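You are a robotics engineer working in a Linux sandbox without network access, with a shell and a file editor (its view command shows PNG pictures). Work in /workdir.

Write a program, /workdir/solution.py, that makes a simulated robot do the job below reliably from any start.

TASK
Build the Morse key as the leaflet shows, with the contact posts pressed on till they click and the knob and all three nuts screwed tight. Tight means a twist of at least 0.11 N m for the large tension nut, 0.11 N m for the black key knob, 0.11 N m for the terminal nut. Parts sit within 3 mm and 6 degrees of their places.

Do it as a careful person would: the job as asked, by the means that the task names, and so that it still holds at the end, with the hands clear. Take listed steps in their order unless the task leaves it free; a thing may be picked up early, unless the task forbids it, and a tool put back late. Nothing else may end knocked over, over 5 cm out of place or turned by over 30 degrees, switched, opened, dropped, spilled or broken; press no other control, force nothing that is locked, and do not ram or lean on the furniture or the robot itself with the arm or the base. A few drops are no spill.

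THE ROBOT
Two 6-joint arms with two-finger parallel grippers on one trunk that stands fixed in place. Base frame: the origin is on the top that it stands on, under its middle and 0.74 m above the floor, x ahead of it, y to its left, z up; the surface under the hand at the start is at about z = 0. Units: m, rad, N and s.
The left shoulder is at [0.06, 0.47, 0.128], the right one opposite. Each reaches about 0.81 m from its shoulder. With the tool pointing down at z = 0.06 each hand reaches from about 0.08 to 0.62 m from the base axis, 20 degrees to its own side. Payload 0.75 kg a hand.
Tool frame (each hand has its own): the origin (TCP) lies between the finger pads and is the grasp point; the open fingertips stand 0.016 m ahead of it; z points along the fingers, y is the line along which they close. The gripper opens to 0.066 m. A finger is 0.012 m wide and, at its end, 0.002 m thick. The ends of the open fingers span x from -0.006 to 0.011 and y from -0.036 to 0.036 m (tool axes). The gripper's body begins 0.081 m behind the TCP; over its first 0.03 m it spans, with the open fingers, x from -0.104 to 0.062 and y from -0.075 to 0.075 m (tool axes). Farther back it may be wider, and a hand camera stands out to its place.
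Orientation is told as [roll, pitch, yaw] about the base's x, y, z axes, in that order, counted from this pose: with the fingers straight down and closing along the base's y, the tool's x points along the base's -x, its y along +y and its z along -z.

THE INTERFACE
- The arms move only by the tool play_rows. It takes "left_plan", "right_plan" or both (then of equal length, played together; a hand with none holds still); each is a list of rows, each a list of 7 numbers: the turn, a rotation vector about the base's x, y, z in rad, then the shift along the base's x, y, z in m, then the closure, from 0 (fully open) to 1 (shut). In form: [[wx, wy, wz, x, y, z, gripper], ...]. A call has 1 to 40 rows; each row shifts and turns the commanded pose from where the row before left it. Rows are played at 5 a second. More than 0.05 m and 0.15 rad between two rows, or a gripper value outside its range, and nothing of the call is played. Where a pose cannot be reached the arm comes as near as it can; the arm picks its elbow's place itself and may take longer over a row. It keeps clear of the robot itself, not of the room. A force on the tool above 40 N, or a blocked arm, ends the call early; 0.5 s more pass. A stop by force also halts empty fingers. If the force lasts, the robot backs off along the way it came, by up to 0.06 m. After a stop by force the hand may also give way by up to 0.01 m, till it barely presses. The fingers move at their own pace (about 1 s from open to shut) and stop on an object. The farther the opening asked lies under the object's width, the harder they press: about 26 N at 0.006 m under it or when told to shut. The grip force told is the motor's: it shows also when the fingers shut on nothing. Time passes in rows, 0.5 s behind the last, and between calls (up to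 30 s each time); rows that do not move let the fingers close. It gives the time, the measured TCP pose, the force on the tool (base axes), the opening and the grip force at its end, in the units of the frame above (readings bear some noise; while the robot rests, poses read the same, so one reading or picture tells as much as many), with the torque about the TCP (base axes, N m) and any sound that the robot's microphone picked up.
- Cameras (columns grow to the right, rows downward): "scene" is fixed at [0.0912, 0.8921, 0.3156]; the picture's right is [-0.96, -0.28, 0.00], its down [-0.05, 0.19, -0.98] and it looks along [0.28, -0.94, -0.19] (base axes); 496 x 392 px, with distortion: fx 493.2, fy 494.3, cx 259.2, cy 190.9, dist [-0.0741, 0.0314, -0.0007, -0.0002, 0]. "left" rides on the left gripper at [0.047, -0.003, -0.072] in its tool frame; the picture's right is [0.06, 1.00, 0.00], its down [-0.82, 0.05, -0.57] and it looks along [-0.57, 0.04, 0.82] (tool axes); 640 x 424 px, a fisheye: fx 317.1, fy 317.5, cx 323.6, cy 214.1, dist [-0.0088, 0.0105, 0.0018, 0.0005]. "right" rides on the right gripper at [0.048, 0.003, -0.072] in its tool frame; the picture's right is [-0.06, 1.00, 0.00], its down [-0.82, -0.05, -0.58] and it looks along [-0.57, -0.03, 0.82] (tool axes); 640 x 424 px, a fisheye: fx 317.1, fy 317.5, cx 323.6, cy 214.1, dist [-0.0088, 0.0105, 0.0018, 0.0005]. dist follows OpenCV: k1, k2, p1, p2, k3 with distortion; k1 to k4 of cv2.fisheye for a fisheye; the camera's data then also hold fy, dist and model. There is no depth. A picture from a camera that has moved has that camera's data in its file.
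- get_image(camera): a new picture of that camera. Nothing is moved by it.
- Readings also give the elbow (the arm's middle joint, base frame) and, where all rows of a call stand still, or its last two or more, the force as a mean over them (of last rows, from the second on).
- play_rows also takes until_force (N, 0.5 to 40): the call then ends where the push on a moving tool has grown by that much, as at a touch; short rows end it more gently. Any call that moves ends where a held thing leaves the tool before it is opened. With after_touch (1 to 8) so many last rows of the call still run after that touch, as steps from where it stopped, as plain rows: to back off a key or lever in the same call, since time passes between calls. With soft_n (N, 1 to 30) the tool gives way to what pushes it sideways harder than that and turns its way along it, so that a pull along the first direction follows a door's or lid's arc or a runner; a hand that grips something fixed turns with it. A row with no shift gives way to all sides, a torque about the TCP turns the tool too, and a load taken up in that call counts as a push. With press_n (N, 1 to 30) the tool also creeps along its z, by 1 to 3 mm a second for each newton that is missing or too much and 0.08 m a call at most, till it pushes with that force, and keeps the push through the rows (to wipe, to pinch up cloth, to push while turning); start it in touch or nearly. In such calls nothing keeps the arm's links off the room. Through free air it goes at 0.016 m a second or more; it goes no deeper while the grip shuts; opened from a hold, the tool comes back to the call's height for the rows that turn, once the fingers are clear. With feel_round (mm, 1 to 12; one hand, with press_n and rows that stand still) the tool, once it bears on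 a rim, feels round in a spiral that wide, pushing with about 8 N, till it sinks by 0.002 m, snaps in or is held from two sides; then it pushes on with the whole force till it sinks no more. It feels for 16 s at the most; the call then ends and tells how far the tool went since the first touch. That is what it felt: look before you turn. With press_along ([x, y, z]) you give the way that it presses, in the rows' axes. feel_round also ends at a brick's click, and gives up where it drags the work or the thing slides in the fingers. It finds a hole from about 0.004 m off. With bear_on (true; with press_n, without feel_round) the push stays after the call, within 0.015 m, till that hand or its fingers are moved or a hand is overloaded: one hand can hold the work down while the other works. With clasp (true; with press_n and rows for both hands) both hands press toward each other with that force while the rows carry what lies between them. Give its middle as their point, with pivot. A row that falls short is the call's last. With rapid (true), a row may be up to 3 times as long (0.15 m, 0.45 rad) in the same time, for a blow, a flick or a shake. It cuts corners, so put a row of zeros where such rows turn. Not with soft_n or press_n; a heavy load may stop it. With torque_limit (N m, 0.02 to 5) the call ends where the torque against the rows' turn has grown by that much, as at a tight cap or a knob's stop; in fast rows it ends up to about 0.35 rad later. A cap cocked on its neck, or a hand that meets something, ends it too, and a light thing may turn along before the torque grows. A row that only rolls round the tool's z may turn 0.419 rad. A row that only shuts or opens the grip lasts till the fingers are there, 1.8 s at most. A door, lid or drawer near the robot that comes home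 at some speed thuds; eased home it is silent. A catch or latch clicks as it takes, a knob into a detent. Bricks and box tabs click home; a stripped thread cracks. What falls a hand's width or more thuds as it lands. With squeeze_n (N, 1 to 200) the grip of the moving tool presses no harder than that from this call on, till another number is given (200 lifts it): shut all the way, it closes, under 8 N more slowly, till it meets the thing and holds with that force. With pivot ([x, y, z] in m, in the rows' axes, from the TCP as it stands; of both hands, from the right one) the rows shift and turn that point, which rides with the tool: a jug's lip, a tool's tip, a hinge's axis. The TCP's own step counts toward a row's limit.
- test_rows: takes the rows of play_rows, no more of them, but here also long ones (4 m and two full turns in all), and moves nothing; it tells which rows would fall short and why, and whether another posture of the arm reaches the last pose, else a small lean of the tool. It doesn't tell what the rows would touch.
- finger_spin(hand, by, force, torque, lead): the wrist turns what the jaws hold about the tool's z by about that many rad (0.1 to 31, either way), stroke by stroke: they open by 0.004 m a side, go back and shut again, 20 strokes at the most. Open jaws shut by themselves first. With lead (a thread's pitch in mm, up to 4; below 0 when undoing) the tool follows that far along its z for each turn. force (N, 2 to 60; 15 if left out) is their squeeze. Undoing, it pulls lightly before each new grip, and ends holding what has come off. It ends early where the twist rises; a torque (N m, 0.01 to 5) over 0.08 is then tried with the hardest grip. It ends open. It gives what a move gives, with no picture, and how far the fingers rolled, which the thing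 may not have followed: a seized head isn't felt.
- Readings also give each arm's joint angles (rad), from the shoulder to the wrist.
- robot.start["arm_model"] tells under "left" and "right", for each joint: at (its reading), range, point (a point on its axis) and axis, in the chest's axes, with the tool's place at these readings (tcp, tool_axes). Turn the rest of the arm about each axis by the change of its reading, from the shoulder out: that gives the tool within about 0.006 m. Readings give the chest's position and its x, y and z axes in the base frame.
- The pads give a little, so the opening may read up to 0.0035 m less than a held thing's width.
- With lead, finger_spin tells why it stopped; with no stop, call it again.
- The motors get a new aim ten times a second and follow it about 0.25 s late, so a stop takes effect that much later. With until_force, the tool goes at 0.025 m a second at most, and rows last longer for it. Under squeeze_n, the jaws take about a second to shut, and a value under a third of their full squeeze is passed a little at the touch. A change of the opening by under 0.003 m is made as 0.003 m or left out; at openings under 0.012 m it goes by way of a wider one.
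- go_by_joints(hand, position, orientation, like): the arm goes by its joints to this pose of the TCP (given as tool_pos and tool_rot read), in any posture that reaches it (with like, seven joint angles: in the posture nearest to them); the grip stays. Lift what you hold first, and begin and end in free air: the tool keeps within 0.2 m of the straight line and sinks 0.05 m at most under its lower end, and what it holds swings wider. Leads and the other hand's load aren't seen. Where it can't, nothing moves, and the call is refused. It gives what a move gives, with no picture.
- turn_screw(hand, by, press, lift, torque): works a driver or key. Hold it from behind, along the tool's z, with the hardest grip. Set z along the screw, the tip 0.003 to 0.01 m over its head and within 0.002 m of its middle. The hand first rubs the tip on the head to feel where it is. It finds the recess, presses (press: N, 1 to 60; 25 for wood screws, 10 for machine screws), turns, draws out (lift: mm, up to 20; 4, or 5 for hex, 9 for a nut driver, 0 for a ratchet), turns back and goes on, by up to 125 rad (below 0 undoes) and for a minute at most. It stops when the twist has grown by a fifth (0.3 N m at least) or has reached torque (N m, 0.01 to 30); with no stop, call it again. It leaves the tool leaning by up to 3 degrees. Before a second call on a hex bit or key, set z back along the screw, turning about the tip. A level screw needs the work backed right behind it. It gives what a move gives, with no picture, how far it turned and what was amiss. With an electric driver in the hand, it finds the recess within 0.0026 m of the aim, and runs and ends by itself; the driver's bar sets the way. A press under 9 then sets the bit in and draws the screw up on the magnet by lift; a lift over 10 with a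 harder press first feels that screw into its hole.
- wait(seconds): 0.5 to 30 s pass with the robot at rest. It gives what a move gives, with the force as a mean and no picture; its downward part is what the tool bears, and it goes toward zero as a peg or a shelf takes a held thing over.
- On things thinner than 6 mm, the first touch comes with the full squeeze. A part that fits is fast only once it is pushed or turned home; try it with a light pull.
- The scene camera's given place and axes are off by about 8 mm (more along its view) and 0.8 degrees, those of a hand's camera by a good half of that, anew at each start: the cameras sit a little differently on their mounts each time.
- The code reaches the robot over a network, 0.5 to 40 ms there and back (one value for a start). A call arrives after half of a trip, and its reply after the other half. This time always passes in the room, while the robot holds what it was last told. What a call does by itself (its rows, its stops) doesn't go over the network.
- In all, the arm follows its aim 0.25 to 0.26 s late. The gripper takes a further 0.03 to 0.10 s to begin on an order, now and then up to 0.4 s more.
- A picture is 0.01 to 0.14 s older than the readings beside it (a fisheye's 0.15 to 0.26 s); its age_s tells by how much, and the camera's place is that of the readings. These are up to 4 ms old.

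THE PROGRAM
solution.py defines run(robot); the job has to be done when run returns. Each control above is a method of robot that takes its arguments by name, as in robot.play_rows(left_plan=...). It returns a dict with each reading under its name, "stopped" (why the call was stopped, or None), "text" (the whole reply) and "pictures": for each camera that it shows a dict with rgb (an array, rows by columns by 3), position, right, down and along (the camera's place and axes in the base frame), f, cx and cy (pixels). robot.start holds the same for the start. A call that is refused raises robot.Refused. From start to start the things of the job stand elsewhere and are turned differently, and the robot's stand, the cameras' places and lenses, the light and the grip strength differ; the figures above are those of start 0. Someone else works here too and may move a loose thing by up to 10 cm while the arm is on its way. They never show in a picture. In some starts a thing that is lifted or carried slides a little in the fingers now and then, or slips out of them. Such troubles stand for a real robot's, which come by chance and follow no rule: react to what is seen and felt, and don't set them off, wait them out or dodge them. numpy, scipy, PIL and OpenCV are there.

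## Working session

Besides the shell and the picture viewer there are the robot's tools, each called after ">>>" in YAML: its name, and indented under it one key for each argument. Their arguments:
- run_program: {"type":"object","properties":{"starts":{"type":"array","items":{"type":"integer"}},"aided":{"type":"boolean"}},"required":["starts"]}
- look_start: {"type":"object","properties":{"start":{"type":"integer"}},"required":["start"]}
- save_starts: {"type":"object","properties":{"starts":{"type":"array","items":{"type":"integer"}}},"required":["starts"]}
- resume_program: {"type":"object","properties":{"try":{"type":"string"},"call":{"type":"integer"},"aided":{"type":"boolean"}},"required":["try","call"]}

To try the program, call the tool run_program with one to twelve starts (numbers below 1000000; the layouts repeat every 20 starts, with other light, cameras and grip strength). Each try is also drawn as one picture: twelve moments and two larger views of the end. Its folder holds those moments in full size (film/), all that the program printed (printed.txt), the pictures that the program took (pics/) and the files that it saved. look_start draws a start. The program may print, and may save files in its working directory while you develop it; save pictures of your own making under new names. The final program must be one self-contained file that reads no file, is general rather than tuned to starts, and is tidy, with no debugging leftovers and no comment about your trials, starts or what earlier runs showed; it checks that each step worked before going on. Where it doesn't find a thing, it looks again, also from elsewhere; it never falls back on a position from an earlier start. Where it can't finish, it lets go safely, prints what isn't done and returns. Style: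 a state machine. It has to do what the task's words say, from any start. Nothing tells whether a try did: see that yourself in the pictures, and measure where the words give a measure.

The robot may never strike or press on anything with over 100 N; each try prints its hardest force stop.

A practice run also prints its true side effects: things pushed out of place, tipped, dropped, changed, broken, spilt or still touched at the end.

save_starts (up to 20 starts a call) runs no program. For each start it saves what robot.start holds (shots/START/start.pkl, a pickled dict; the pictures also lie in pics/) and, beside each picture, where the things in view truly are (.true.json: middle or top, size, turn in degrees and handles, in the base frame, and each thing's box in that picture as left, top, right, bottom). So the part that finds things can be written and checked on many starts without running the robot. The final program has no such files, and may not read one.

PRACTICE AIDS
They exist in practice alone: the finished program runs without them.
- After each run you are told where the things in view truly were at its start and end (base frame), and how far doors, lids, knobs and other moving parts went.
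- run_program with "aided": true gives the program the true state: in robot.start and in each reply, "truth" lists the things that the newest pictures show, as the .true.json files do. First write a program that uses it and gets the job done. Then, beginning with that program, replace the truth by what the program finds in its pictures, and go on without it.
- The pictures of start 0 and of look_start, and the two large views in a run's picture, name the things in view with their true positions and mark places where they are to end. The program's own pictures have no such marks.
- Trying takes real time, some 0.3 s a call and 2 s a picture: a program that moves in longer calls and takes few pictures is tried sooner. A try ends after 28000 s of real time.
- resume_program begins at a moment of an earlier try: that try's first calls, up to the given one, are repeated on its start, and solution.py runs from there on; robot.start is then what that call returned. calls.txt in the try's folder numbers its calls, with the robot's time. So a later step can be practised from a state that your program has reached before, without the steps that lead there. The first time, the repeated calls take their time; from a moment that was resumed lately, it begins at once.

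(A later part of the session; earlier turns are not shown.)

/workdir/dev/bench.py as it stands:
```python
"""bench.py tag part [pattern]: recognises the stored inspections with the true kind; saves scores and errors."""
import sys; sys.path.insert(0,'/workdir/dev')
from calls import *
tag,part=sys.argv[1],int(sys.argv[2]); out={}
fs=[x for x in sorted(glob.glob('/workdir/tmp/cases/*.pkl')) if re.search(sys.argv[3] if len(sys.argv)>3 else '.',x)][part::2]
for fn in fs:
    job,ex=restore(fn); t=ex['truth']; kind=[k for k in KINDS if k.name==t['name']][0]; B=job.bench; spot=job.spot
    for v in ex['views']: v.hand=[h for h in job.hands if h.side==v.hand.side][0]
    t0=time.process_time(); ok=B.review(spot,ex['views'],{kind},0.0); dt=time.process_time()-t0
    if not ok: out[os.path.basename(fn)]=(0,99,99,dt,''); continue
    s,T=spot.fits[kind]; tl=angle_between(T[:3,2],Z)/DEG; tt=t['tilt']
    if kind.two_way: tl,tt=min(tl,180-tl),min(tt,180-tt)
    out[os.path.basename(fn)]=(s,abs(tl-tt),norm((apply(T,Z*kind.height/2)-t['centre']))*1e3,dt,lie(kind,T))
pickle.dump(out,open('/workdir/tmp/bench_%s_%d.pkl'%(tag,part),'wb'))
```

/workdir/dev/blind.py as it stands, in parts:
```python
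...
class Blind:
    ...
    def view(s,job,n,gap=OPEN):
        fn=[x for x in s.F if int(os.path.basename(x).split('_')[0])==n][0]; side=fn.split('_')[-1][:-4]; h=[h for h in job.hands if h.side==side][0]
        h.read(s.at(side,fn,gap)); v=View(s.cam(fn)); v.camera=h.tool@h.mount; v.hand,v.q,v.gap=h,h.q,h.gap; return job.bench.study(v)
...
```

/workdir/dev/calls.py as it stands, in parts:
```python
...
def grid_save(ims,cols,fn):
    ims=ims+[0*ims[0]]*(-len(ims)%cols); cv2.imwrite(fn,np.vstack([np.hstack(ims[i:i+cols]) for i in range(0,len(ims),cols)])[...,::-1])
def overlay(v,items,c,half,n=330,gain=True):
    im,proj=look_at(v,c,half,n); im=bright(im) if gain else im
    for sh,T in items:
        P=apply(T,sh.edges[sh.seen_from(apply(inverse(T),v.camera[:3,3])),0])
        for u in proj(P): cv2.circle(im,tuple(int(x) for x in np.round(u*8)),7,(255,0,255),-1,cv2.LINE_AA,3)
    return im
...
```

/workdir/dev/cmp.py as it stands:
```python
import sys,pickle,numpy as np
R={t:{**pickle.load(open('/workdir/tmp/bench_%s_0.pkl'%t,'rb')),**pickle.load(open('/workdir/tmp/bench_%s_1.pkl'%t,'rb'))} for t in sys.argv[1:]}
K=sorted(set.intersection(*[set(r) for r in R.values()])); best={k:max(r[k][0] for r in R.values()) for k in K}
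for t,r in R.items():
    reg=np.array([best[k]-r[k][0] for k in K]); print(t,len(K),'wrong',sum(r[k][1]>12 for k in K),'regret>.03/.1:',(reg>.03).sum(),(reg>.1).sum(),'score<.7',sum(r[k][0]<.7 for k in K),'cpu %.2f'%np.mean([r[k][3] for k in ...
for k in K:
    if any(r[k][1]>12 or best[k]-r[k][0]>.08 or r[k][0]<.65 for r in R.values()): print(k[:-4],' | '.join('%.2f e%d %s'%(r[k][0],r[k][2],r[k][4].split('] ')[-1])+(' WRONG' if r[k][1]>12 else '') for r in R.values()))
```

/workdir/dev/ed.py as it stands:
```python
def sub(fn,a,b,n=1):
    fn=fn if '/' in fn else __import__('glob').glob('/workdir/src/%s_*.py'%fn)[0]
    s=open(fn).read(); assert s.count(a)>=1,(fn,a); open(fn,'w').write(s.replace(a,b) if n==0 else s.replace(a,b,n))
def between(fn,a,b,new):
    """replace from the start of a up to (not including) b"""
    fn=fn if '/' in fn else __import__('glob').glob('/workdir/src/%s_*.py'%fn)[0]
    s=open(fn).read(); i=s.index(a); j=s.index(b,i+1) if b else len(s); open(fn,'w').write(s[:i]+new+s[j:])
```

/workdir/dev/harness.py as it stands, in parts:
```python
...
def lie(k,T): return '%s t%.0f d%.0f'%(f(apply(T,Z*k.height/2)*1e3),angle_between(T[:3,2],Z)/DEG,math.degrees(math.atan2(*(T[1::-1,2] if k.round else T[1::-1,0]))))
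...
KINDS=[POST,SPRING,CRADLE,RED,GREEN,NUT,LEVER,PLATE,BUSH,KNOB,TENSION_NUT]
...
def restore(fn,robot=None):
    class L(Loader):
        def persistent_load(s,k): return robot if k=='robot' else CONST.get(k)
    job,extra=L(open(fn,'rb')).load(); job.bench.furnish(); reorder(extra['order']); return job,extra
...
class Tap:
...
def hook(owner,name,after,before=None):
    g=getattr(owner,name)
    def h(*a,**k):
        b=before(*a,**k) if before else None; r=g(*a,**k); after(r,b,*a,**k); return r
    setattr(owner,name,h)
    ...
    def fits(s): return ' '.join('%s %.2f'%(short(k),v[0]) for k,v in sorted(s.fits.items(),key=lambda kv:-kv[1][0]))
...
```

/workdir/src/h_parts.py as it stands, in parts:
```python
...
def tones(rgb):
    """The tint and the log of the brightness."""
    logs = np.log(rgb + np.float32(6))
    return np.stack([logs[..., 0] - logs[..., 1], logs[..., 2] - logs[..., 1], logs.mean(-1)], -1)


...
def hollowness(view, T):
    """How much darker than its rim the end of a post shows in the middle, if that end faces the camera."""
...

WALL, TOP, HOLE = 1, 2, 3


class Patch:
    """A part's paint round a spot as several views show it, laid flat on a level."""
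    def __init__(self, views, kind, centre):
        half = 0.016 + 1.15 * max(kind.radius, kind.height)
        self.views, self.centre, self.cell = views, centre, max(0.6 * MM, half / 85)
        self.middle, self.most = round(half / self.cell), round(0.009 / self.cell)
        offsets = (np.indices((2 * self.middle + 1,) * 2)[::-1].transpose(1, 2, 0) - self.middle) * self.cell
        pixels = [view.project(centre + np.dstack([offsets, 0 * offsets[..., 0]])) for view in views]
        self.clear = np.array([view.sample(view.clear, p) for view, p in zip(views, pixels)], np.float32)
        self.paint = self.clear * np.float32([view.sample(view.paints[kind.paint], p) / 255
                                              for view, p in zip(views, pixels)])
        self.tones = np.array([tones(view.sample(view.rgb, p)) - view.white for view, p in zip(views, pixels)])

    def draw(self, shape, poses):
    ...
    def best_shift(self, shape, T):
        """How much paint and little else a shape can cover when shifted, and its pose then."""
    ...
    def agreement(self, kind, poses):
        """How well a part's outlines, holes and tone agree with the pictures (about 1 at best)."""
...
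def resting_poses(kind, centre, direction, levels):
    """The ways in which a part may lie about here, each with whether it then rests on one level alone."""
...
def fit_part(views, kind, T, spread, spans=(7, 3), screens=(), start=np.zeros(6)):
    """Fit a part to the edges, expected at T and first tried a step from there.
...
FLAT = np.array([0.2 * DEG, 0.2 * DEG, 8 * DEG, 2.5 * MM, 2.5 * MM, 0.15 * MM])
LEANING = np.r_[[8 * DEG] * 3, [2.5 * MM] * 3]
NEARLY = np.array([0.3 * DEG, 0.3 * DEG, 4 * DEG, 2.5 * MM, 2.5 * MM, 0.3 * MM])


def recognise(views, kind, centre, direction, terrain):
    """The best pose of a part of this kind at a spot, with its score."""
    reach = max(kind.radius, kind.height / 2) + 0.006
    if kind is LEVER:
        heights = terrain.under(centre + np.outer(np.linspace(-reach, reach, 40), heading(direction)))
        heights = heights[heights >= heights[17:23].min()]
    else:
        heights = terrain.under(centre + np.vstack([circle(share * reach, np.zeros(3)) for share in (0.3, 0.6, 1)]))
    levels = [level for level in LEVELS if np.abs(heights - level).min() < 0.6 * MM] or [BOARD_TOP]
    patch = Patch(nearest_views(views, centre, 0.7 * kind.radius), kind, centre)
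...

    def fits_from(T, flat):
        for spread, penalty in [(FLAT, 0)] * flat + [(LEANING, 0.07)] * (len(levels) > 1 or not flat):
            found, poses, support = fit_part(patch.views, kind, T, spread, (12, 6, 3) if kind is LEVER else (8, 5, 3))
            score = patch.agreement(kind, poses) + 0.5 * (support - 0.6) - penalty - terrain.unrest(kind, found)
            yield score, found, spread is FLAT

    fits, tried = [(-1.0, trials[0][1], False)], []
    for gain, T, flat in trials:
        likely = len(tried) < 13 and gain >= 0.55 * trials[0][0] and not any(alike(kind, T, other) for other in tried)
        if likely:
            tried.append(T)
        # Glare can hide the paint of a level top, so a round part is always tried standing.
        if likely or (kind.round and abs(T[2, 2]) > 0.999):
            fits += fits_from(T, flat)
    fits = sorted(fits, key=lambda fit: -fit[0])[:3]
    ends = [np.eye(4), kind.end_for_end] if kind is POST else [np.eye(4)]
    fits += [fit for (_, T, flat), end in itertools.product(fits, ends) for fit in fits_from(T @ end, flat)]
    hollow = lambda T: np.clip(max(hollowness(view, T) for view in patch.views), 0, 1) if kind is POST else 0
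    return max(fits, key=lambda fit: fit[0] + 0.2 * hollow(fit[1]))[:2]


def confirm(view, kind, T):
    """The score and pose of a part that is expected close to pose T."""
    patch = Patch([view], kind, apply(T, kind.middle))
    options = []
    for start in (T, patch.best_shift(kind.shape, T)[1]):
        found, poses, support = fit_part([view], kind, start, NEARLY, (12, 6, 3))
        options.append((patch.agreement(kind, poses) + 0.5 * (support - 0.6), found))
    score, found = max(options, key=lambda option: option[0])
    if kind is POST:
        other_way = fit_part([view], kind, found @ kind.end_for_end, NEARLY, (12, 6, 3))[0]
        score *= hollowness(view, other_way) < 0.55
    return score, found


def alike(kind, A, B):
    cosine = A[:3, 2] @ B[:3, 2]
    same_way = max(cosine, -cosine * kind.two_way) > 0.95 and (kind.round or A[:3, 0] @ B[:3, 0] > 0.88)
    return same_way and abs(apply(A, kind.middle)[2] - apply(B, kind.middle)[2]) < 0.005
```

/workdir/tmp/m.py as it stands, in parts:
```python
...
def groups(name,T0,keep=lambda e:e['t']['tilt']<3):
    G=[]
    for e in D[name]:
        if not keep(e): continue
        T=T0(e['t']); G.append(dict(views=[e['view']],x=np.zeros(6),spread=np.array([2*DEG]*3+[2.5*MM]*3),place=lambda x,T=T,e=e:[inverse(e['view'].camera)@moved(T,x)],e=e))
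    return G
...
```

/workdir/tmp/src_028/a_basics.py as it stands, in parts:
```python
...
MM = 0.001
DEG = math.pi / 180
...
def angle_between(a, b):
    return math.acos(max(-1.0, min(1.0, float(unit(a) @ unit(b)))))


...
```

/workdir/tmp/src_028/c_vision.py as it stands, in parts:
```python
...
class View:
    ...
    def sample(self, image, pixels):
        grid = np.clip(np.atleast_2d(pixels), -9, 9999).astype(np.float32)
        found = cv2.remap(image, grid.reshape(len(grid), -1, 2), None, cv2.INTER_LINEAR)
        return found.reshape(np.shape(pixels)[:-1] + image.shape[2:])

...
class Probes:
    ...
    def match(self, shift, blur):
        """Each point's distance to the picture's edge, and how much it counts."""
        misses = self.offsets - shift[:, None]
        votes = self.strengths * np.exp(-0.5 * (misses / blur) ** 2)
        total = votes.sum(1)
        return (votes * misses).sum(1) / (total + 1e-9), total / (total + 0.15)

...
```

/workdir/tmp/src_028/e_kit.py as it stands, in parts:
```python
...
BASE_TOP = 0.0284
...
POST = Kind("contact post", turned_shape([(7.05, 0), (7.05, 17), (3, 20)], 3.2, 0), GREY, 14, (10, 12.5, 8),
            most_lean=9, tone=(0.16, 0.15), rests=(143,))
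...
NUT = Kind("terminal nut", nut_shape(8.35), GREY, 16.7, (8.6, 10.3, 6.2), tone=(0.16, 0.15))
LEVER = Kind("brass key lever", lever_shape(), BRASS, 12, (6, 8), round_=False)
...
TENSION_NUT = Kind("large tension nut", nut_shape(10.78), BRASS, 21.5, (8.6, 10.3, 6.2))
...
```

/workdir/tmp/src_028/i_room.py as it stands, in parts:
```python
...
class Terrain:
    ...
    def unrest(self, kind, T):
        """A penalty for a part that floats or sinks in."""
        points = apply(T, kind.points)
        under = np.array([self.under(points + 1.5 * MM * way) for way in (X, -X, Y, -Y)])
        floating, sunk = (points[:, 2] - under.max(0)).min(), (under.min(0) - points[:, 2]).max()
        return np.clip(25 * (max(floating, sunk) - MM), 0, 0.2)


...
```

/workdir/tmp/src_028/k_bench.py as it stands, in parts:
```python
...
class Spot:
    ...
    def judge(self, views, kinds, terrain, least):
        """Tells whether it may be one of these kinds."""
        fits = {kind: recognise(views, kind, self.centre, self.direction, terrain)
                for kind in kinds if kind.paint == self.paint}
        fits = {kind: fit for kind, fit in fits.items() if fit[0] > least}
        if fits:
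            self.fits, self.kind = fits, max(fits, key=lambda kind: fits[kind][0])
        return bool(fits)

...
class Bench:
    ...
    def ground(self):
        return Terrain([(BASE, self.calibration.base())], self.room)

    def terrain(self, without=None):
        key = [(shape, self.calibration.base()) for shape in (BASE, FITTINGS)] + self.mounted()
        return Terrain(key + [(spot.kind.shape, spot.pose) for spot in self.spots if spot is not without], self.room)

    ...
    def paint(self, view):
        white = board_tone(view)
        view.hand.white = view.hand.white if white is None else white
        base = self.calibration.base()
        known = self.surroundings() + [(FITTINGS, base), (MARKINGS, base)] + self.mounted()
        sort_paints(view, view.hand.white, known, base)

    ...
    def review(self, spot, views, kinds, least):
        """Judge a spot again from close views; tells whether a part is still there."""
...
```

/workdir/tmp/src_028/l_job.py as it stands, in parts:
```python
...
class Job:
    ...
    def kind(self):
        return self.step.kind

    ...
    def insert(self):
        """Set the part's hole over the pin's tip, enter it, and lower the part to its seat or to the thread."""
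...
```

View /workdir/tmp/rev.png

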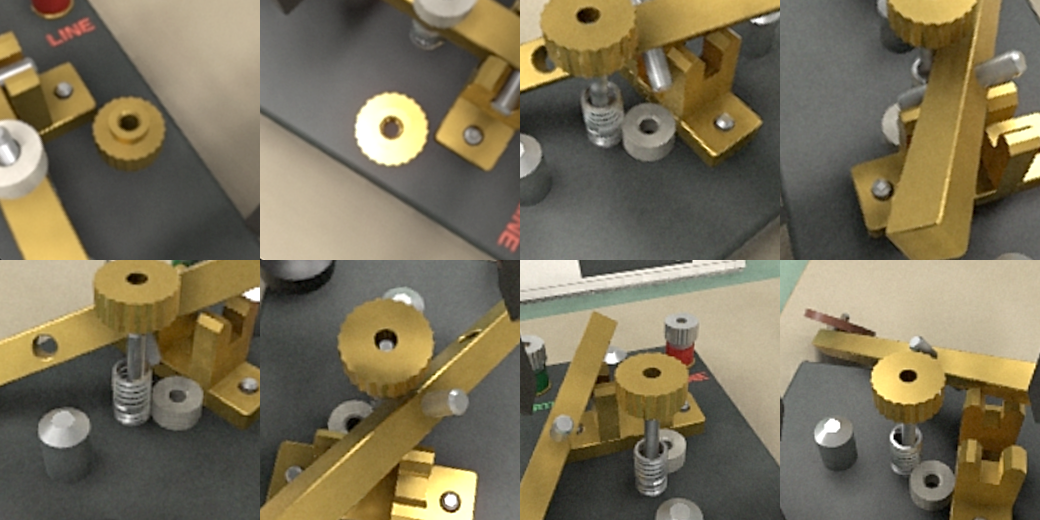

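```bash
cd /workdir; cat > tmp/b3.py <<'E'
import sys; sys.path.insert(0,'/workdir/dev')
from calls import *
job,ex=restore(glob.glob('tmp/cases/024_start40_0785*')[0]); vs=ex['views']; kind=job.kind; c=job.spot.centre; g=job.bench.ground()
print(lie(kind,job.spot.pose),job.spot.fits[kind][0])
patch=Patch(vs,kind,c); ims=[]; tr=[]
for T,flat in resting_poses(kind,c,0,[BASE_TOP]):
    gain,T=patch.best_shift(kind.shape,T); found,poses,sup=fit_part(vs,kind,T,FLAT,(8,5,3)); ag=patch.agreement(kind,poses)
    tr.append((ag+.5*(sup-.6),found,poses)); print('%.0f'%gain,lie(kind,T),'->',lie(kind,found),'sup %.2f ag %.2f score %.2f'%(sup,ag,tr[-1][0]))
for k in range(2): ims.append(cv2.resize(np.uint8(np.dstack([patch.paint[k]*255,patch.clear[k]*80,0*patch.clear[k]])),(260,260)))
for v,P in zip(vs,tr[-1][2]): ims.append(overlay(v,[(kind.shape,P)],c,0.025,260))
grid_save(ims,4,'tmp/rev.png')
E
python tmp/b3.py
```

```text
[-11.6 -37.6 34.9] t180 d62 1.0818213016117495
984 [-9.2 -35.2 34.9] t0 d0 -> [-10.3 -37.1 34.9] t0 d-19 sup 0.40 ag 0.69 score 0.59
956 [-9.8 -34.0 39.2] t90 d0 -> [-9.6 -32.9 39.2] t90 d6 sup 0.24 ag 0.65 score 0.47
963 [-10.4 -34.0 39.2] t90 d23 -> [-10.2 -34.0 39.2] t90 d26 sup 0.24 ag 0.70 score 0.53
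964 [-9.8 -36.4 39.2] t90 d45 -> [-8.5 -35.9 39.2] t90 d53 sup 0.24 ag 0.68 score 0.50
980 [-9.2 -35.8 39.2] t90 d68 -> [-9.8 -34.7 39.2] t90 d68 sup 0.30 ag 0.66 score 0.51
991 [-10.4 -35.8 39.2] t90 d90 -> [-10.6 -34.9 39.2] t90 d84 sup 0.23 ag 0.72 score 0.54
1014 [-9.8 -36.4 39.2] t90 d112 -> [-9.6 -36.5 39.2] t90 d111 sup 0.18 ag 0.73 score 0.52
1014 [-10.4 -36.4 39.2] t90 d135 -> [-11.8 -38.0 39.1] t90 d135 sup 0.29 ag 0.72 score 0.56
1035 [-10.4 -35.8 39.2] t90 d158 -> [-11.0 -37.8 39.1] t90 d157 sup 0.34 ag 0.72 score 0.59
1026 [-9.2 -35.8 39.2] t90 d180 -> [-10.1 -38.0 39.2] t90 d179 sup 0.30 ag 0.71 score 0.56
1026 [-8.6 -35.2 39.2] t90 d-158 -> [-8.6 -36.5 39.2] t90 d-158 sup 0.32 ag 0.73 score 0.58
978 [-9.2 -34.6 39.2] t90 d-135 -> [-9.2 -35.7 39.2] t90 d-140 sup 0.32 ag 0.71 score 0.57
1002 [-10.4 -34.0 39.2] t90 d-113 -> [-10.5 -34.6 39.2] t90 d-112 sup 0.37 ag 0.71 score 0.59
1071 [-11.6 -34.6 39.2] t90 d-90 -> [-11.4 -34.2 39.2] t90 d-96 sup 0.35 ag 0.73 score 0.61
1086 [-12.2 -34.6 39.2] t90 d-67 -> [-12.6 -35.0 39.2] t90 d-68 sup 0.36 ag 0.78 score 0.66
1017 [-12.8 -34.6 39.2] t90 d-45 -> [-13.9 -35.5 39.1] t90 d-49 sup 0.35 ag 0.68 score 0.55
940 [-12.2 -34.6 39.2] t90 d-23 -> [-14.1 -36.0 39.2] t90 d-37 sup 0.34 ag 0.65 score 0.52
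1006 [-8.6 -35.8 34.9] t180 d0 -> [-8.9 -36.5 34.9] t180 d-129 sup 0.22 ag 0.65 score 0.46
```

```bash
cd /workdir; cat > tmp/e6.py <<'E'
import sys; sys.path.insert(0,'/workdir/dev')
from ed import *
sub('h','''def recognise(views, kind, centre, direction, terrain):
    """The best pose of a part of this kind at a spot, with its score."""''','''def recognise(views, kind, centre, direction, terrain, earlier):
    """The best pose of a part of this kind at a spot, with its score; poses found earlier are tried too."""''')
sub('h','''    for gain, T, flat in trials:
        likely''','''    for T in earlier:
        fits += fits_from(T, min(abs(angle_between(T[:3, 2], Z) / DEG - tilt) for tilt in kind.rests) < 2)
    for gain, T, flat in trials:
        likely''')
sub('k','''        fits = {kind: recognise(views, kind, self.centre, self.direction, terrain)
''','''        fits = {kind: recognise(views, kind, self.centre, self.direction, terrain, self.fits.get(kind, ())[1:])
''')
E
python tmp/e6.py; time (python dev/bench.py e 0 & python dev/bench.py e 1; wait)
```

```text
real	3m18.620s
user	6m5.310s
sys	0m4.632s
```

```bash
cd /workdir; cat > tmp/e7.py <<'E'
import sys; sys.path.insert(0,'/workdir/dev')
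from ed import *
sub('h','''        self.tones = np.array([tones(view.sample(view.rgb, p)) - view.white for view, p in zip(views, pixels)])
''','''        colours = np.array([view.sample(view.rgb, p) for view, p in zip(views, pixels)])
        self.tones = np.array([tones(colour) - view.white for view, colour in zip(views, colours)])
        self.clear = np.where(colours[..., 1] > OVEREXPOSED, self.paint, self.clear)
''')
sub('h','WALL, TOP, HOLE = 1, 2, 3\n','WALL, TOP, HOLE = 1, 2, 3\nOVEREXPOSED = 250\n')
E
python tmp/e7.py; time (python dev/bench.py f 0 & python dev/bench.py f 1; wait); python dev/cmp.py c e f
```

```text
c 561 wrong 8 regret>.03/.1: 12 4 score<.7 9 cpu 0.59
e 561 wrong 7 regret>.03/.1: 11 3 score<.7 8 cpu 0.63
f 561 wrong 8 regret>.03/.1: 0 0 score<.7 8 cpu 0.58
023_start21_0056_nut_t000 0.93 e2 t0 d-35 | 1.04 e1 t0 d5 | 1.04 e1 t0 d5
023_start23_0211_cradle_t000 1.04 e0 t0 d-39 | 1.04 e0 t0 d141 | 1.14 e0 t0 d141
023_start24_0841_lever_t016 0.82 e0 t15 d-105 | 0.81 e0 t16 d-105 | 0.92 e0 t16 d-105
024_start38_0252_spring_t090 0.63 e0 t90 d-2 | 0.63 e0 t90 d-2 | 0.63 e0 t90 d-2
024_start40_0785_tnut_t180 0.66 e5 t90 d-68 WRONG | 0.82 e0 t180 d-6 | 0.99 e0 t0 d175 WRONG
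024_start40_1123_bush_t180 0.66 e6 t90 d107 WRONG | 0.66 e6 t90 d107 WRONG | 0.66 e6 t90 d107 WRONG
024_start40_1134_bush_t180 0.68 e6 t90 d149 WRONG | 0.68 e6 t90 d149 WRONG | 0.68 e6 t90 d149 WRONG
024_start40_1153_bush_t180 0.63 e5 t90 d158 WRONG | 0.63 e5 t90 d158 WRONG | 0.63 e5 t90 d158 WRONG
024_start40_1167_bush_t180 0.75 e5 t90 d57 WRONG | 0.75 e5 t90 d57 WRONG | 0.75 e5 t90 d57 WRONG
024_start40_1210_bush_t180 0.54 e1 t0 d-91 | 0.54 e1 t0 d-91 | 0.54 e1 t0 d-91
024_start40_1221_spring_t001 0.46 e8 t90 d133 WRONG | 0.46 e8 t90 d133 WRONG | 0.46 e8 t90 d133 WRONG
024_start40_1251_tnut_t000 0.00 e99  WRONG | 0.00 e99  WRONG | 0.00 e99  WRONG
024_start40_1262_bush_t180 0.57 e7 t90 d135 WRONG | 0.57 e7 t90 d135 WRONG | 0.57 e7 t90 d135 WRONG
027_start67_0695_tnut_t000 1.05 e1 t0 d-75 | 1.05 e1 t0 d-75 | 1.17 e1 t0 d-75
real	3m3.833s
user	5m37.653s
sys	0m4.112s
```

```bash
cd /workdir; cat > dev/margins.py <<'E'
"""margins.py part pattern: the best score, and the best score of a pose that is tilted or pointed otherwise."""
import sys; sys.path.insert(0,'/workdir/dev')
from calls import *
rec=[]; last={}
hook(lib,'fit_part',lambda r,b,*a:last.update(T=r[0],sup=r[2],lean=.07*(a[3] is LEANING)))
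hook(Patch,'agreement',lambda r,b,p,k,poses:rec.append((r+.5*(last['sup']-.6)-last['lean']-last['g'].unrest(k,last['T'])+(.2*np.clip(max(hollowness(v,last['T']) for v in p.views),0,1) if k is POST else 0),r,last['sup'],last['T'])))
for fn in [x for x in sorted(glob.glob('/workdir/tmp/cases/*.pkl')) if re.search(sys.argv[2],x)][int(sys.argv[1])::2]:
    job,ex=restore(fn); t=ex['truth']; kind=[k for k in KINDS if k.name==t['name']][0]; B=job.bench; spot=job.spot; rec.clear(); last['g']=B.ground()
    if not B.review(spot,ex['views'],{kind},0.0): continue
    rec.sort(key=lambda r:-r[0]); a=rec[0]; c=lambda r:a[3][:3,2]@r[3][:3,2]
    b=next((r for r in rec if max(c(r),-c(r)*kind.two_way)<.6),None)
    if b: print('%.2f'%(a[0]-b[0]),os.path.basename(fn)[:-4],'best ag %.2f sup %.2f'%a[1:3],lie(kind,a[3]).split('] ')[1],'| next ag %.2f sup %.2f'%b[1:3],lie(kind,b[3]).split('] ')[1])
E
python dev/margins.py 0 '_(nut|tnut|post|knob|red|green|bush|spring)_' > tmp/r1.txt & python dev/margins.py 1 '_(nut|tnut|post|knob|red|green|bush|spring)_' > tmp/r2.txt; wait; cat tmp/r1.txt tmp/r2.txt | grep -v "024_start40_1" | sort -n > tmp/m1.txt; head -32 tmp/m1.txt; wc -l tmp/m1.txt; awk '{print $1}' tmp/m1.txt | awk 'NR%30==0' | tr '\n' ' '
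```

```text
0.00 024_start40_0785_tnut_t180 best ag 0.94 sup 0.71 t0 d175 | next ag 0.98 sup 0.61 t180 d-38
0.00 027_start58_0141_post_t090 best ag 0.80 sup 0.59 t90 d-69 | next ag 0.79 sup 0.59 t90 d111
0.02 023_start26_0165_post_t090 best ag 0.85 sup 0.61 t90 d80 | next ag 0.86 sup 0.56 t90 d-100
0.02 027_start58_0524_nut_t180 best ag 0.92 sup 0.65 t180 d-43 | next ag 0.90 sup 0.65 t0 d128
0.03 023_start26_0087_post_t090 best ag 0.85 sup 0.62 t90 d81 | next ag 0.85 sup 0.56 t90 d-98
0.03 023_start27_0304_post_t090 best ag 0.93 sup 0.68 t90 d-179 | next ag 0.93 sup 0.60 t90 d-1
0.03 024_start40_0078_post_t090 best ag 0.70 sup 0.64 t90 d-147 | next ag 0.72 sup 0.55 t90 d33
0.03 024_start40_0821_tnut_t180 best ag 0.82 sup 0.52 t180 d88 | next ag 0.85 sup 0.41 t90 d111
0.03 027_start70_0035_post_t091 best ag 0.89 sup 0.53 t90 d135 | next ag 0.87 sup 0.49 t90 d-45
0.04 023_start30_0093_post_t091 best ag 0.87 sup 0.54 t90 d134 | next ag 0.84 sup 0.51 t90 d-46
0.04 027_start41_0034_post_t090 best ag 0.85 sup 0.68 t90 d-44 | next ag 0.85 sup 0.58 t90 d135
0.04 027_start60_0099_post_t090 best ag 0.74 sup 0.58 t90 d-147 | next ag 0.73 sup 0.53 t90 d33
0.05 023_start25_0102_post_t090 best ag 0.84 sup 0.71 t90 d-112 | next ag 0.71 sup 0.47 t143 d-125
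0.05 023_start26_0061_post_t090 best ag 0.85 sup 0.71 t90 d80 | next ag 0.85 sup 0.61 t90 d-98
0.05 023_start26_0151_post_t090 best ag 0.91 sup 0.40 t143 d-41 | next ag 0.87 sup 0.69 t90 d81
0.05 024_start38_0390_nut_t180 best ag 0.85 sup 0.67 t180 d-154 | next ag 0.80 sup 0.66 t0 d89
0.06 023_start26_0074_post_t090 best ag 0.88 sup 0.71 t90 d81 | next ag 0.96 sup 0.37 t143 d-37
0.06 023_start26_0100_post_t090 best ag 0.82 sup 0.73 t90 d80 | next ag 0.83 sup 0.66 t90 d-99
0.06 024_start34_0030_post_t091 best ag 0.88 sup 0.67 t90 d-90 | next ag 0.85 sup 0.60 t90 d90
0.07 023_start28_0121_post_t090 best ag 0.81 sup 0.70 t90 d93 | next ag 0.69 sup 0.42 t143 d-90
0.07 023_start30_0030_post_t091 best ag 0.86 sup 0.67 t90 d58 | next ag 0.86 sup 0.59 t90 d-121
0.07 024_start37_0111_post_t091 best ag 0.89 sup 0.55 t90 d-98 | next ag 0.82 sup 0.55 t90 d82
0.07 027_start70_0134_post_t090 best ag 0.88 sup 0.58 t90 d68 | next ag 0.83 sup 0.54 t90 d-112
0.08 023_start26_0030_post_t090 best ag 0.88 sup 0.74 t90 d80 | next ag 0.82 sup 0.68 t90 d-100
0.08 023_start26_0047_post_t090 best ag 0.86 sup 0.75 t90 d81 | next ag 0.82 sup 0.67 t90 d-100
0.08 023_start26_0222_post_t090 best ag 0.86 sup 0.72 t90 d79 | next ag 0.82 sup 0.64 t90 d-101
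0.08 023_start27_0349_post_t091 best ag 0.88 sup 0.61 t90 d-152 | next ag 0.80 sup 0.61 t90 d28
0.08 024_start35_0577_nut_t180 best ag 0.88 sup 0.68 t180 d54 | next ag 0.84 sup 0.61 t0 d109
0.08 024_start47_0078_post_t091 best ag 0.88 sup 0.64 t90 d-152 | next ag 0.79 sup 0.64 t90 d27
0.08 027_start54_0030_post_t091 best ag 0.89 sup 0.57 t90 d-90 | next ag 0.85 sup 0.47 t90 d90
0.08 027_start59_0101_post_t091 best ag 0.87 sup 0.51 t90 d177 | next ag 0.81 sup 0.47 t90 d-3
0.09 023_start26_0206_post_t090 best ag 0.86 sup 0.73 t90 d79 | next ag 0.81 sup 0.67 t90 d-101
436 tmp/m1.txt
0.08 0.13 0.20 0.27 0.31 0.33 0.36 0.37 0.39 0.40 0.42 0.43 0.45 0.50 
```

```bash
cd /workdir; grep -E "_t?nut_" tmp/m1.txt | head -24; echo; grep -E "_(knob|red|green|bush|spring)_" tmp/m1.txt | head -8;  grep -E "_post_t(000|180|143)" tmp/m1.txt | head -5
```

```text
0.00 024_start40_0785_tnut_t180 best ag 0.94 sup 0.71 t0 d175 | next ag 0.98 sup 0.61 t180 d-38
0.02 027_start58_0524_nut_t180 best ag 0.92 sup 0.65 t180 d-43 | next ag 0.90 sup 0.65 t0 d128
0.03 024_start40_0821_tnut_t180 best ag 0.82 sup 0.52 t180 d88 | next ag 0.85 sup 0.41 t90 d111
0.05 024_start38_0390_nut_t180 best ag 0.85 sup 0.67 t180 d-154 | next ag 0.80 sup 0.66 t0 d89
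0.08 024_start35_0577_nut_t180 best ag 0.88 sup 0.68 t180 d54 | next ag 0.84 sup 0.61 t0 d109
0.12 023_start24_0626_nut_t180 best ag 0.80 sup 0.73 t180 d-105 | next ag 0.72 sup 0.64 t0 d-41
0.13 024_start33_0514_nut_t090 best ag 0.88 sup 0.62 t90 d-51 | next ag 0.83 sup 0.45 t90 d41
0.16 024_start33_0508_nut_t090 best ag 0.90 sup 0.65 t90 d-50 | next ag 0.87 sup 0.39 t90 d165
0.19 024_start33_0522_nut_t090 best ag 0.91 sup 0.68 t90 d-50 | next ag 0.86 sup 0.39 t90 d58
0.19 024_start40_0799_tnut_t180 best ag 1.04 sup 0.74 t180 d134 | next ag 1.03 sup 0.39 t0 d-93
0.19 024_start46_0487_nut_t090 best ag 0.71 sup 0.64 t90 d-180 | next ag 0.61 sup 0.45 t90 d1
0.21 023_start25_0823_tnut_t000 best ag 1.10 sup 0.82 t0 d179 | next ag 1.10 sup 0.41 t180 d50
0.24 024_start46_0506_nut_t090 best ag 0.98 sup 0.64 t90 d150 | next ag 0.86 sup 0.41 t90 d-30
0.25 024_start34_0828_tnut_t040 best ag 1.02 sup 0.79 t40 d-158 | next ag 0.96 sup 0.40 t151 d19
0.25 024_start39_0992_tnut_t000 best ag 1.09 sup 0.81 t0 d91 | next ag 1.04 sup 0.42 t180 d-89
0.25 027_start59_0663_tnut_t000 best ag 1.09 sup 0.80 t0 d173 | next ag 1.04 sup 0.42 t180 d-19
0.26 023_start23_0807_tnut_t000 best ag 1.10 sup 0.84 t0 d-7 | next ag 1.06 sup 0.41 t180 d-4
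0.27 027_start54_0750_tnut_t039 best ag 1.00 sup 0.83 t39 d-157 | next ag 0.94 sup 0.41 t151 d26
0.27 027_start68_0652_tnut_t090 best ag 1.01 sup 0.73 t90 d-171 | next ag 0.89 sup 0.42 t0 d12
0.28 024_start48_0834_tnut_t090 best ag 1.02 sup 0.76 t90 d-171 | next ag 0.83 sup 0.58 t90 d9
0.29 024_start38_0411_nut_t090 best ag 0.92 sup 0.65 t90 d-30 | next ag 0.74 sup 0.43 t90 d151
0.30 023_start24_0647_nut_t090 best ag 0.90 sup 0.65 t90 d-31 | next ag 0.72 sup 0.40 t90 d153
0.30 023_start28_0796_tnut_t090 best ag 1.02 sup 0.76 t90 d-171 | next ag 0.81 sup 0.57 t90 d9
0.30 023_start31_0908_tnut_t000 best ag 0.73 sup 0.83 t0 d-39 | next ag 0.66 sup 0.36 t90 d45

0.11 024_start38_1094_knob_t000 best ag 0.77 sup 0.75 t0 d-105 | next ag 0.83 sup 0.41 t90 d-44
0.11 027_start57_0715_bush_t000 best ag 0.73 sup 0.66 t0 d129 | next ag 0.77 sup 0.37 t90 d51
0.12 023_start24_1084_knob_t000 best ag 0.82 sup 0.73 t0 d-12 | next ag 0.87 sup 0.38 t90 d-66
0.12 023_start27_1349_knob_t000 best ag 0.83 sup 0.73 t0 d-39 | next ag 0.89 sup 0.39 t90 d-21
0.13 024_start38_0252_spring_t090 best ag 0.70 sup 0.47 t90 d-2 | next ag 0.60 sup 0.40 t0 d-131
0.14 024_start33_0962_knob_t000 best ag 0.74 sup 0.71 t0 d-20 | next ag 0.78 sup 0.34 t90 d2
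0.14 027_start54_0907_knob_t000 best ag 0.87 sup 0.71 t0 d-156 | next ag 0.91 sup 0.35 t90 d-25
0.16 024_start46_0988_knob_t000 best ag 0.84 sup 0.66 t0 d-14 | next ag 0.83 sup 0.36 t90 d-44
0.17 024_start38_0156_post_t000 best ag 0.77 sup 0.72 t0 d-76 | next ag 0.65 sup 0.63 t180 d123
0.19 024_start35_0151_post_t000 best ag 0.76 sup 0.70 t0 d179 | next ag 0.64 sup 0.57 t180 d12
0.20 027_start41_0162_post_t000 best ag 0.75 sup 0.69 t0 d24 | next ag 0.59 sup 0.61 t180 d-168
0.20 027_start68_0071_post_t000 best ag 0.78 sup 0.68 t0 d137 | next ag 0.65 sup 0.54 t180 d-61
0.22 024_start46_0149_post_t000 best ag 0.75 sup 0.69 t0 d-66 | next ag 0.60 sup 0.56 t180 d87
```

```bash
cd /workdir; cat > tmp/e8.py <<'E'
import sys; sys.path.insert(0,'/workdir/dev')
from ed import *
between('h','''    def fits_from(T, flat):''','''def confirm(''','''    def fits_from(T, flat):
        for spread, penalty in [(FLAT, 0)] * flat + [(LEANING, 0.07)] * (len(levels) > 1 or not flat):
            found, poses, support = fit_part(patch.views, kind, T, spread, (12, 6, 3) if kind is LEVER else (8, 5, 3))
            score = patch.agreement(kind, poses) + 0.5 * (support - 0.6) - penalty - terrain.unrest(kind, found)
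            yield Fit(score + 0.3 * support + end_bonus(patch.views, kind, found), score, found, spread is FLAT)

    fits, tried = [Fit(-1.0, -1.0, trials[0][1], False)], []
    for T in earlier:
        fits += fits_from(T, min(abs(angle_between(T[:3, 2], Z) / DEG - tilt) for tilt in kind.rests) < 2)
    for gain, T, flat in trials:
        likely = len(tried) < 13 and gain >= 0.55 * trials[0][0] and not any(alike(kind, T, other) for other in tried)
        if likely:
            tried.append(T)
        # Glare can hide the paint of a level top, so a round part is always tried standing.
        if likely or (kind.round and abs(T[2, 2]) > 0.999):
            fits += fits_from(T, flat)
    for fit in sorted(fits, key=lambda fit: -fit.rank)[:3]:
        for T in [fit.pose] + [fit.pose @ kind.end_for_end] * (kind is POST):
            fits += fits_from(T, fit.flat)
    best = max(fits, key=lambda fit: fit.rank)
    return best.score, best.pose


''')
sub('h','''WALL, TOP, HOLE = 1, 2, 3
''','''def end_bonus(views, kind, T):
    """A post's bore and a nut's neck add little to the outlines, so a pose that shows them wins a near tie."""
    if kind is POST:
        return 0.2 * np.clip(max(hollowness(view, T) for view in views), 0, 1)
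    return 0.16 * (kind in (NUT, TENSION_NUT) and T[2, 2] < -0.99)


WALL, TOP, HOLE = 1, 2, 3
''')
sub('h','''2.5 * MM, 2.5 * MM, 0.3 * MM])
''','''2.5 * MM, 2.5 * MM, 0.3 * MM])
Fit = collections.namedtuple("Fit", "rank score pose flat")
''')
between('/workdir/dev/margins.py',"hook(Patch,","for fn in",'''hook(Patch,'agreement',lambda r,b,p,k,poses:rec.append((r+.8*(last['sup']-.6)-last['lean']-last['g'].unrest(k,last['T'])+end_bonus(p.views,k,last['T']),r,last['sup'],last['T'])))
''')
E
python tmp/e8.py; python dev/margins.py 0 '.' > tmp/r1.txt & python dev/margins.py 1 '.' > tmp/r2.txt; wait; cat tmp/r1.txt tmp/r2.txt | grep -v "024_start40_1" | sort -n > tmp/m2.txt; head -14 tmp/m2.txt; echo;  grep -v "_post_t09" tmp/m2.txt | head -22; wc -l tmp/m2.txt
```

```text
0.01 027_start58_0141_post_t090 best ag 0.80 sup 0.59 t90 d-69 | next ag 0.79 sup 0.59 t90 d111
0.04 023_start26_0087_post_t090 best ag 0.85 sup 0.62 t90 d81 | next ag 0.85 sup 0.57 t90 d-98
0.04 023_start26_0151_post_t090 best ag 0.87 sup 0.69 t90 d81 | next ag 0.91 sup 0.40 t143 d-41
0.04 023_start26_0165_post_t090 best ag 0.85 sup 0.61 t90 d80 | next ag 0.86 sup 0.56 t90 d-100
0.04 027_start70_0035_post_t091 best ag 0.89 sup 0.53 t90 d135 | next ag 0.87 sup 0.49 t90 d-45
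0.05 023_start27_0304_post_t090 best ag 0.93 sup 0.68 t90 d-179 | next ag 0.93 sup 0.61 t90 d-1
0.05 023_start30_0093_post_t091 best ag 0.87 sup 0.54 t90 d134 | next ag 0.84 sup 0.51 t90 d-46
0.05 027_start60_0099_post_t090 best ag 0.74 sup 0.58 t90 d-147 | next ag 0.73 sup 0.54 t90 d33
0.06 024_start40_0078_post_t090 best ag 0.70 sup 0.64 t90 d-147 | next ag 0.72 sup 0.55 t90 d33
0.07 024_start37_0111_post_t091 best ag 0.89 sup 0.55 t90 d-98 | next ag 0.82 sup 0.55 t90 d82
0.08 023_start26_0061_post_t090 best ag 0.85 sup 0.71 t90 d80 | next ag 0.85 sup 0.61 t90 d-98
0.08 023_start27_0349_post_t091 best ag 0.88 sup 0.61 t90 d-152 | next ag 0.80 sup 0.61 t90 d28
0.08 024_start35_0127_post_t090 best ag 0.87 sup 0.54 t90 d162 | next ag 0.76 sup 0.57 t90 d-18
0.08 024_start47_0078_post_t091 best ag 0.88 sup 0.64 t90 d-152 | next ag 0.79 sup 0.64 t90 d27

0.12 024_start33_0514_nut_t090 best ag 0.88 sup 0.62 t90 d-51 | next ag 0.74 sup 0.43 t180 d28
0.13 024_start40_0785_tnut_t180 best ag 0.98 sup 0.61 t180 d-38 | next ag 0.94 sup 0.71 t0 d175
0.15 024_start38_0252_spring_t090 best ag 0.70 sup 0.47 t90 d-2 | next ag 0.60 sup 0.40 t0 d-131
0.16 024_start33_0522_nut_t090 best ag 0.91 sup 0.68 t90 d-50 | next ag 0.80 sup 0.41 t180 d24
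0.17 023_start25_0823_tnut_t000 best ag 1.10 sup 0.82 t0 d179 | next ag 1.10 sup 0.41 t180 d50
0.18 023_start32_0145_spring_t090 best ag 0.81 sup 0.49 t90 d84 | next ag 0.66 sup 0.46 t0 d-125
0.18 024_start33_0508_nut_t090 best ag 0.90 sup 0.65 t90 d-50 | next ag 0.77 sup 0.39 t180 d23
0.18 027_start58_0524_nut_t180 best ag 0.92 sup 0.65 t180 d-43 | next ag 0.90 sup 0.65 t0 d128
0.19 024_start38_0156_post_t000 best ag 0.77 sup 0.72 t0 d-76 | next ag 0.65 sup 0.63 t180 d123
0.20 024_start39_0992_tnut_t000 best ag 1.09 sup 0.81 t0 d91 | next ag 1.04 sup 0.42 t180 d-89
0.20 027_start57_0715_bush_t000 best ag 0.73 sup 0.66 t0 d129 | next ag 0.77 sup 0.37 t90 d51
0.20 027_start59_0663_tnut_t000 best ag 1.09 sup 0.80 t0 d173 | next ag 1.04 sup 0.42 t180 d-19
0.21 024_start38_1094_knob_t000 best ag 0.77 sup 0.75 t0 d-105 | next ag 0.83 sup 0.41 t90 d-44
0.22 023_start23_0807_tnut_t000 best ag 1.10 sup 0.84 t0 d-7 | next ag 1.06 sup 0.41 t180 d-4
0.22 023_start27_1349_knob_t000 best ag 0.83 sup 0.73 t0 d-39 | next ag 0.89 sup 0.39 t90 d-21
0.22 024_start38_0390_nut_t180 best ag 0.85 sup 0.67 t180 d-154 | next ag 0.80 sup 0.66 t0 d89
0.22 024_start40_0821_tnut_t180 best ag 0.82 sup 0.52 t180 d88 | next ag 0.85 sup 0.41 t90 d111
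0.22 027_start41_0162_post_t000 best ag 0.75 sup 0.69 t0 d24 | next ag 0.59 sup 0.61 t180 d-168
0.22 027_start52_0184_spring_t090 best ag 0.84 sup 0.46 t90 d87 | next ag 0.67 sup 0.39 t0 d161
0.23 023_start24_1084_knob_t000 best ag 0.82 sup 0.73 t0 d-12 | next ag 0.87 sup 0.38 t90 d-66
0.23 024_start35_0151_post_t000 best ag 0.76 sup 0.70 t0 d179 | next ag 0.64 sup 0.57 t180 d12
0.24 027_start68_0071_post_t000 best ag 0.78 sup 0.68 t0 d137 | next ag 0.65 sup 0.54 t180 d-61
515 tmp/m2.txt
```

```bash
cd /workdir; time (python dev/bench.py g 0 & python dev/bench.py g 1; wait); python dev/cmp.py f g | grep -v 024_start40_1
```

```text
f 561 wrong 8 regret>.03/.1: 0 0 score<.7 8 cpu 0.58
g 561 wrong 7 regret>.03/.1: 0 0 score<.7 8 cpu 0.60
024_start38_0252_spring_t090 0.63 e0 t90 d-2 | 0.63 e0 t90 d-2
024_start40_0785_tnut_t180 0.99 e0 t0 d175 WRONG | 0.99 e0 t180 d-38
real	3m9.138s
user	5m47.671s
sys	0m4.483s
```

```bash
cd /workdir; grep -l "gripped for screwing" runs/02[4-7]_*/trace.txt; grep -h -B9 "gripped for screwing" runs/027_*/trace.txt | cut -c1-200; grep -h -B24 "jammed" runs/027_*/trace.txt | head -14 | cut -c1-200; cat > dev/grips.py <<'E'
"""grips.py NNN: how well the hand settled before each screwing grip, by part."""
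import sys,re,glob,numpy as np,collections
for fn in sorted(glob.glob('/workdir/runs/%s_*/trace.txt'%sys.argv[1])):
    D=collections.defaultdict(list); k=0; prev=None
    for l in open(fn):
        m=re.match(r'([A-Z_]+) (\w*) call (\d+)',l)
        if m:
            st=m.groups()
            if st[0]=='INSERT' and st[1]=='nut': k+=1
        m=re.match(r'   settle (\d+) \[(.*?)\]',l)
        if m and st[0] in('SCREW','TIGHTEN'): D[st[1]+(str(k) if st[1]=='nut' else '')].append(np.r_[int(m[1]),np.array(m[2].split(),float)])
    print(fn.split('/')[3],' | '.join('%s n%d tries %.1f xy %.1f z %.1f..%.1f'%(p,len(v),np.mean([x[0] for x in v]),max(np.hypot(x[4],x[5]) for x in v),min(x[6] for x in v),max(x[6] for x in v)) for p,v in D.items()))
E
python dev/grips.py 027
```

```text
runs/024_start38/trace.txt
runs/024_start39/trace.txt
runs/027_start70/trace.txt
   settle 4 [0.7 -0.0 0.0 0.4 -0.1 0.4]
   grip 15.4 21.4
   dip 1 [-0.0 0.1 -0.0 0.1 -0.1 1.8] F [-17.9, 24.3, -1.3]
   roll 5.60 tw 0.04 gap 15.4 [0.3 0.0 -1.9] at 1.78 lag 13
SCREW nut call 392 sim 603 real 1397 cpu 58
   #395 reg True [-0.0 -0.0 0.0 0.1 0.3 0.0] base [0.2 0.4 0.1]
   fit nut 0.81 [-0.1 0.0 -0.0 0.2 0.0 0.0] true [57 -37 50] t0 y-142
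   settle 7 [0.6 -0.1 0.1 0.5 -1.1 5.4]
   settle 7 [1.2 0.1 0.0 -0.5 0.7 -6.8]
   SETBACK the terminal nut could not be gripped for screwing
   roll 0.41 tw 0.03 gap 15.3 [0.1 0.0 0.0] at 5.02 lag 8
   roll 0.41 tw 0.01 gap 15.3 [0.0 -0.1 -0.0] at 5.08 lag 9
   roll 0.41 tw 0.00 gap 15.3 [0.1 0.0 -0.0] at 5.15 lag 11
   roll 0.41 tw 0.05 gap 15.3 [0.0 -0.1 -0.1] at 5.21 lag 12
   roll 0.41 tw 0.03 gap 15.3 [0.1 -0.1 -0.0] at 5.28 lag 10
   roll 0.41 tw 0.05 gap 15.3 [0.0 -0.0 -0.1] at 5.34 lag 11
SCREW nut call 389 sim 554 real 1387 cpu 51
   #392 reg False [0.0 0.0 0.0 0.0 0.0 0.0] base [0.0 -2.1 -0.5]
   fit nut 0.29 [-0.0 -0.0 -0.0 1.8 -0.2 -0.1] true [56 -42 47] t0 y-107
   settle 4 [0.6 -0.6 -0.1 -0.1 0.3 0.8]
   grip 15.1 33.0
   roll 0.41 tw 0.06 gap 15.1 [0.3 -1.3 -0.1] at 5.41 lag 7
   roll 0.41 tw 0.03 gap 15.1 [-0.0 -1.6 -0.3] at 5.47 lag 8
   roll 0.41 tw 0.04 gap 15.1 [-0.5 -1.6 -0.1] at 5.54 lag 12
027_start41 nut1 n8 tries 2.4 xy 0.7 z -0.6..0.8 | nut2 n9 tries 3.1 xy 0.7 z -1.0..0.9 | tnut n9 tries 4.2 xy 0.7 z -0.9..1.5 | knob n8 tries 4.6 xy 0.8 z -0.8..0.8
027_start45 nut1 n9 tries 3.7 xy 1.6 z -0.6..1.0 | nut2 n9 tries 3.3 xy 1.2 z -0.4..0.7 | tnut n10 tries 2.2 xy 0.7 z -0.9..0.9 | knob n8 tries 3.5 xy 1.1 z -0.7..2.0
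027_start52 nut1 n9 tries 4.3 xy 0.8 z -1.1..1.0 | nut2 n9 tries 3.6 xy 0.7 z -0.5..1.4 | tnut n9 tries 3.4 xy 1.1 z -1.8..1.8 | knob n8 tries 3.0 xy 0.7 z -0.9..0.9
027_start53 nut1 n9 tries 5.9 xy 1.1 z -0.9..1.3 | nut2 n9 tries 2.9 xy 0.7 z -1.0..0.5 | tnut n9 tries 4.1 xy 0.8 z -0.9..1.9 | knob n9 tries 4.7 xy 0.7 z -0.4..0.9
027_start54 nut1 n10 tries 4.1 xy 1.3 z -0.7..1.1 | nut2 n14 tries 5.2 xy 2.3 z -4.7..2.5 | tnut n9 tries 4.3 xy 1.4 z -1.3..1.4 | knob n9 tries 3.2 xy 1.1 z -1.0..0.6
027_start57 nut1 n9 tries 3.1 xy 0.6 z -0.7..0.6 | nut2 n9 tries 5.3 xy 0.7 z -1.5..0.9 | tnut n10 tries 2.4 xy 0.8 z -0.7..0.7 | knob n8 tries 4.0 xy 0.9 z -0.4..2.0
027_start58 nut1 n9 tries 4.6 xy 0.6 z -0.9..1.6 | nut2 n18 tries 3.6 xy 0.9 z -0.5..1.1 | tnut n12 tries 3.2 xy 1.1 z -1.5..0.5 | knob n9 tries 4.0 xy 1.5 z -0.9..1.4
027_start59 nut1 n9 tries 4.9 xy 1.9 z -1.5..1.9 | nut2 n9 tries 3.1 xy 0.7 z -0.7..0.9 | tnut n9 tries 2.3 xy 0.5 z -1.0..1.0 | knob n10 tries 3.4 xy 1.1 z -3.6..1.0
027_start60 nut1 n16 tries 4.0 xy 1.4 z -5.6..4.3 | nut2 n10 tries 5.0 xy 0.5 z -1.1..2.6 | tnut n9 tries 3.4 xy 1.2 z -0.7..1.0 | knob n8 tries 2.2 xy 0.7 z -0.8..0.0
027_start67 nut1 n11 tries 5.1 xy 2.1 z -3.3..2.9 | nut2 n9 tries 4.0 xy 1.1 z -1.0..1.2 | tnut n9 tries 3.7 xy 1.7 z -0.7..0.5 | knob n8 tries 3.8 xy 0.5 z -0.5..0.9
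027_start68 nut1 n10 tries 3.4 xy 0.5 z -0.9..0.8 | nut2 n9 tries 2.8 xy 0.5 z -0.9..0.7 | tnut n9 tries 3.8 xy 0.7 z -0.4..0.6 | knob n8 tries 2.2 xy 0.7 z -0.7..0.9
027_start70 nut1 n22 tries 5.1 xy 1.8 z -6.8..5.4 | nut2 n9 tries 5.1 xy 0.8 z -0.6..1.1 | tnut n9 tries 3.3 xy 0.5 z -1.0..0.8 | knob n10 tries 4.5 xy 1.0 z -1.5..3.2
```

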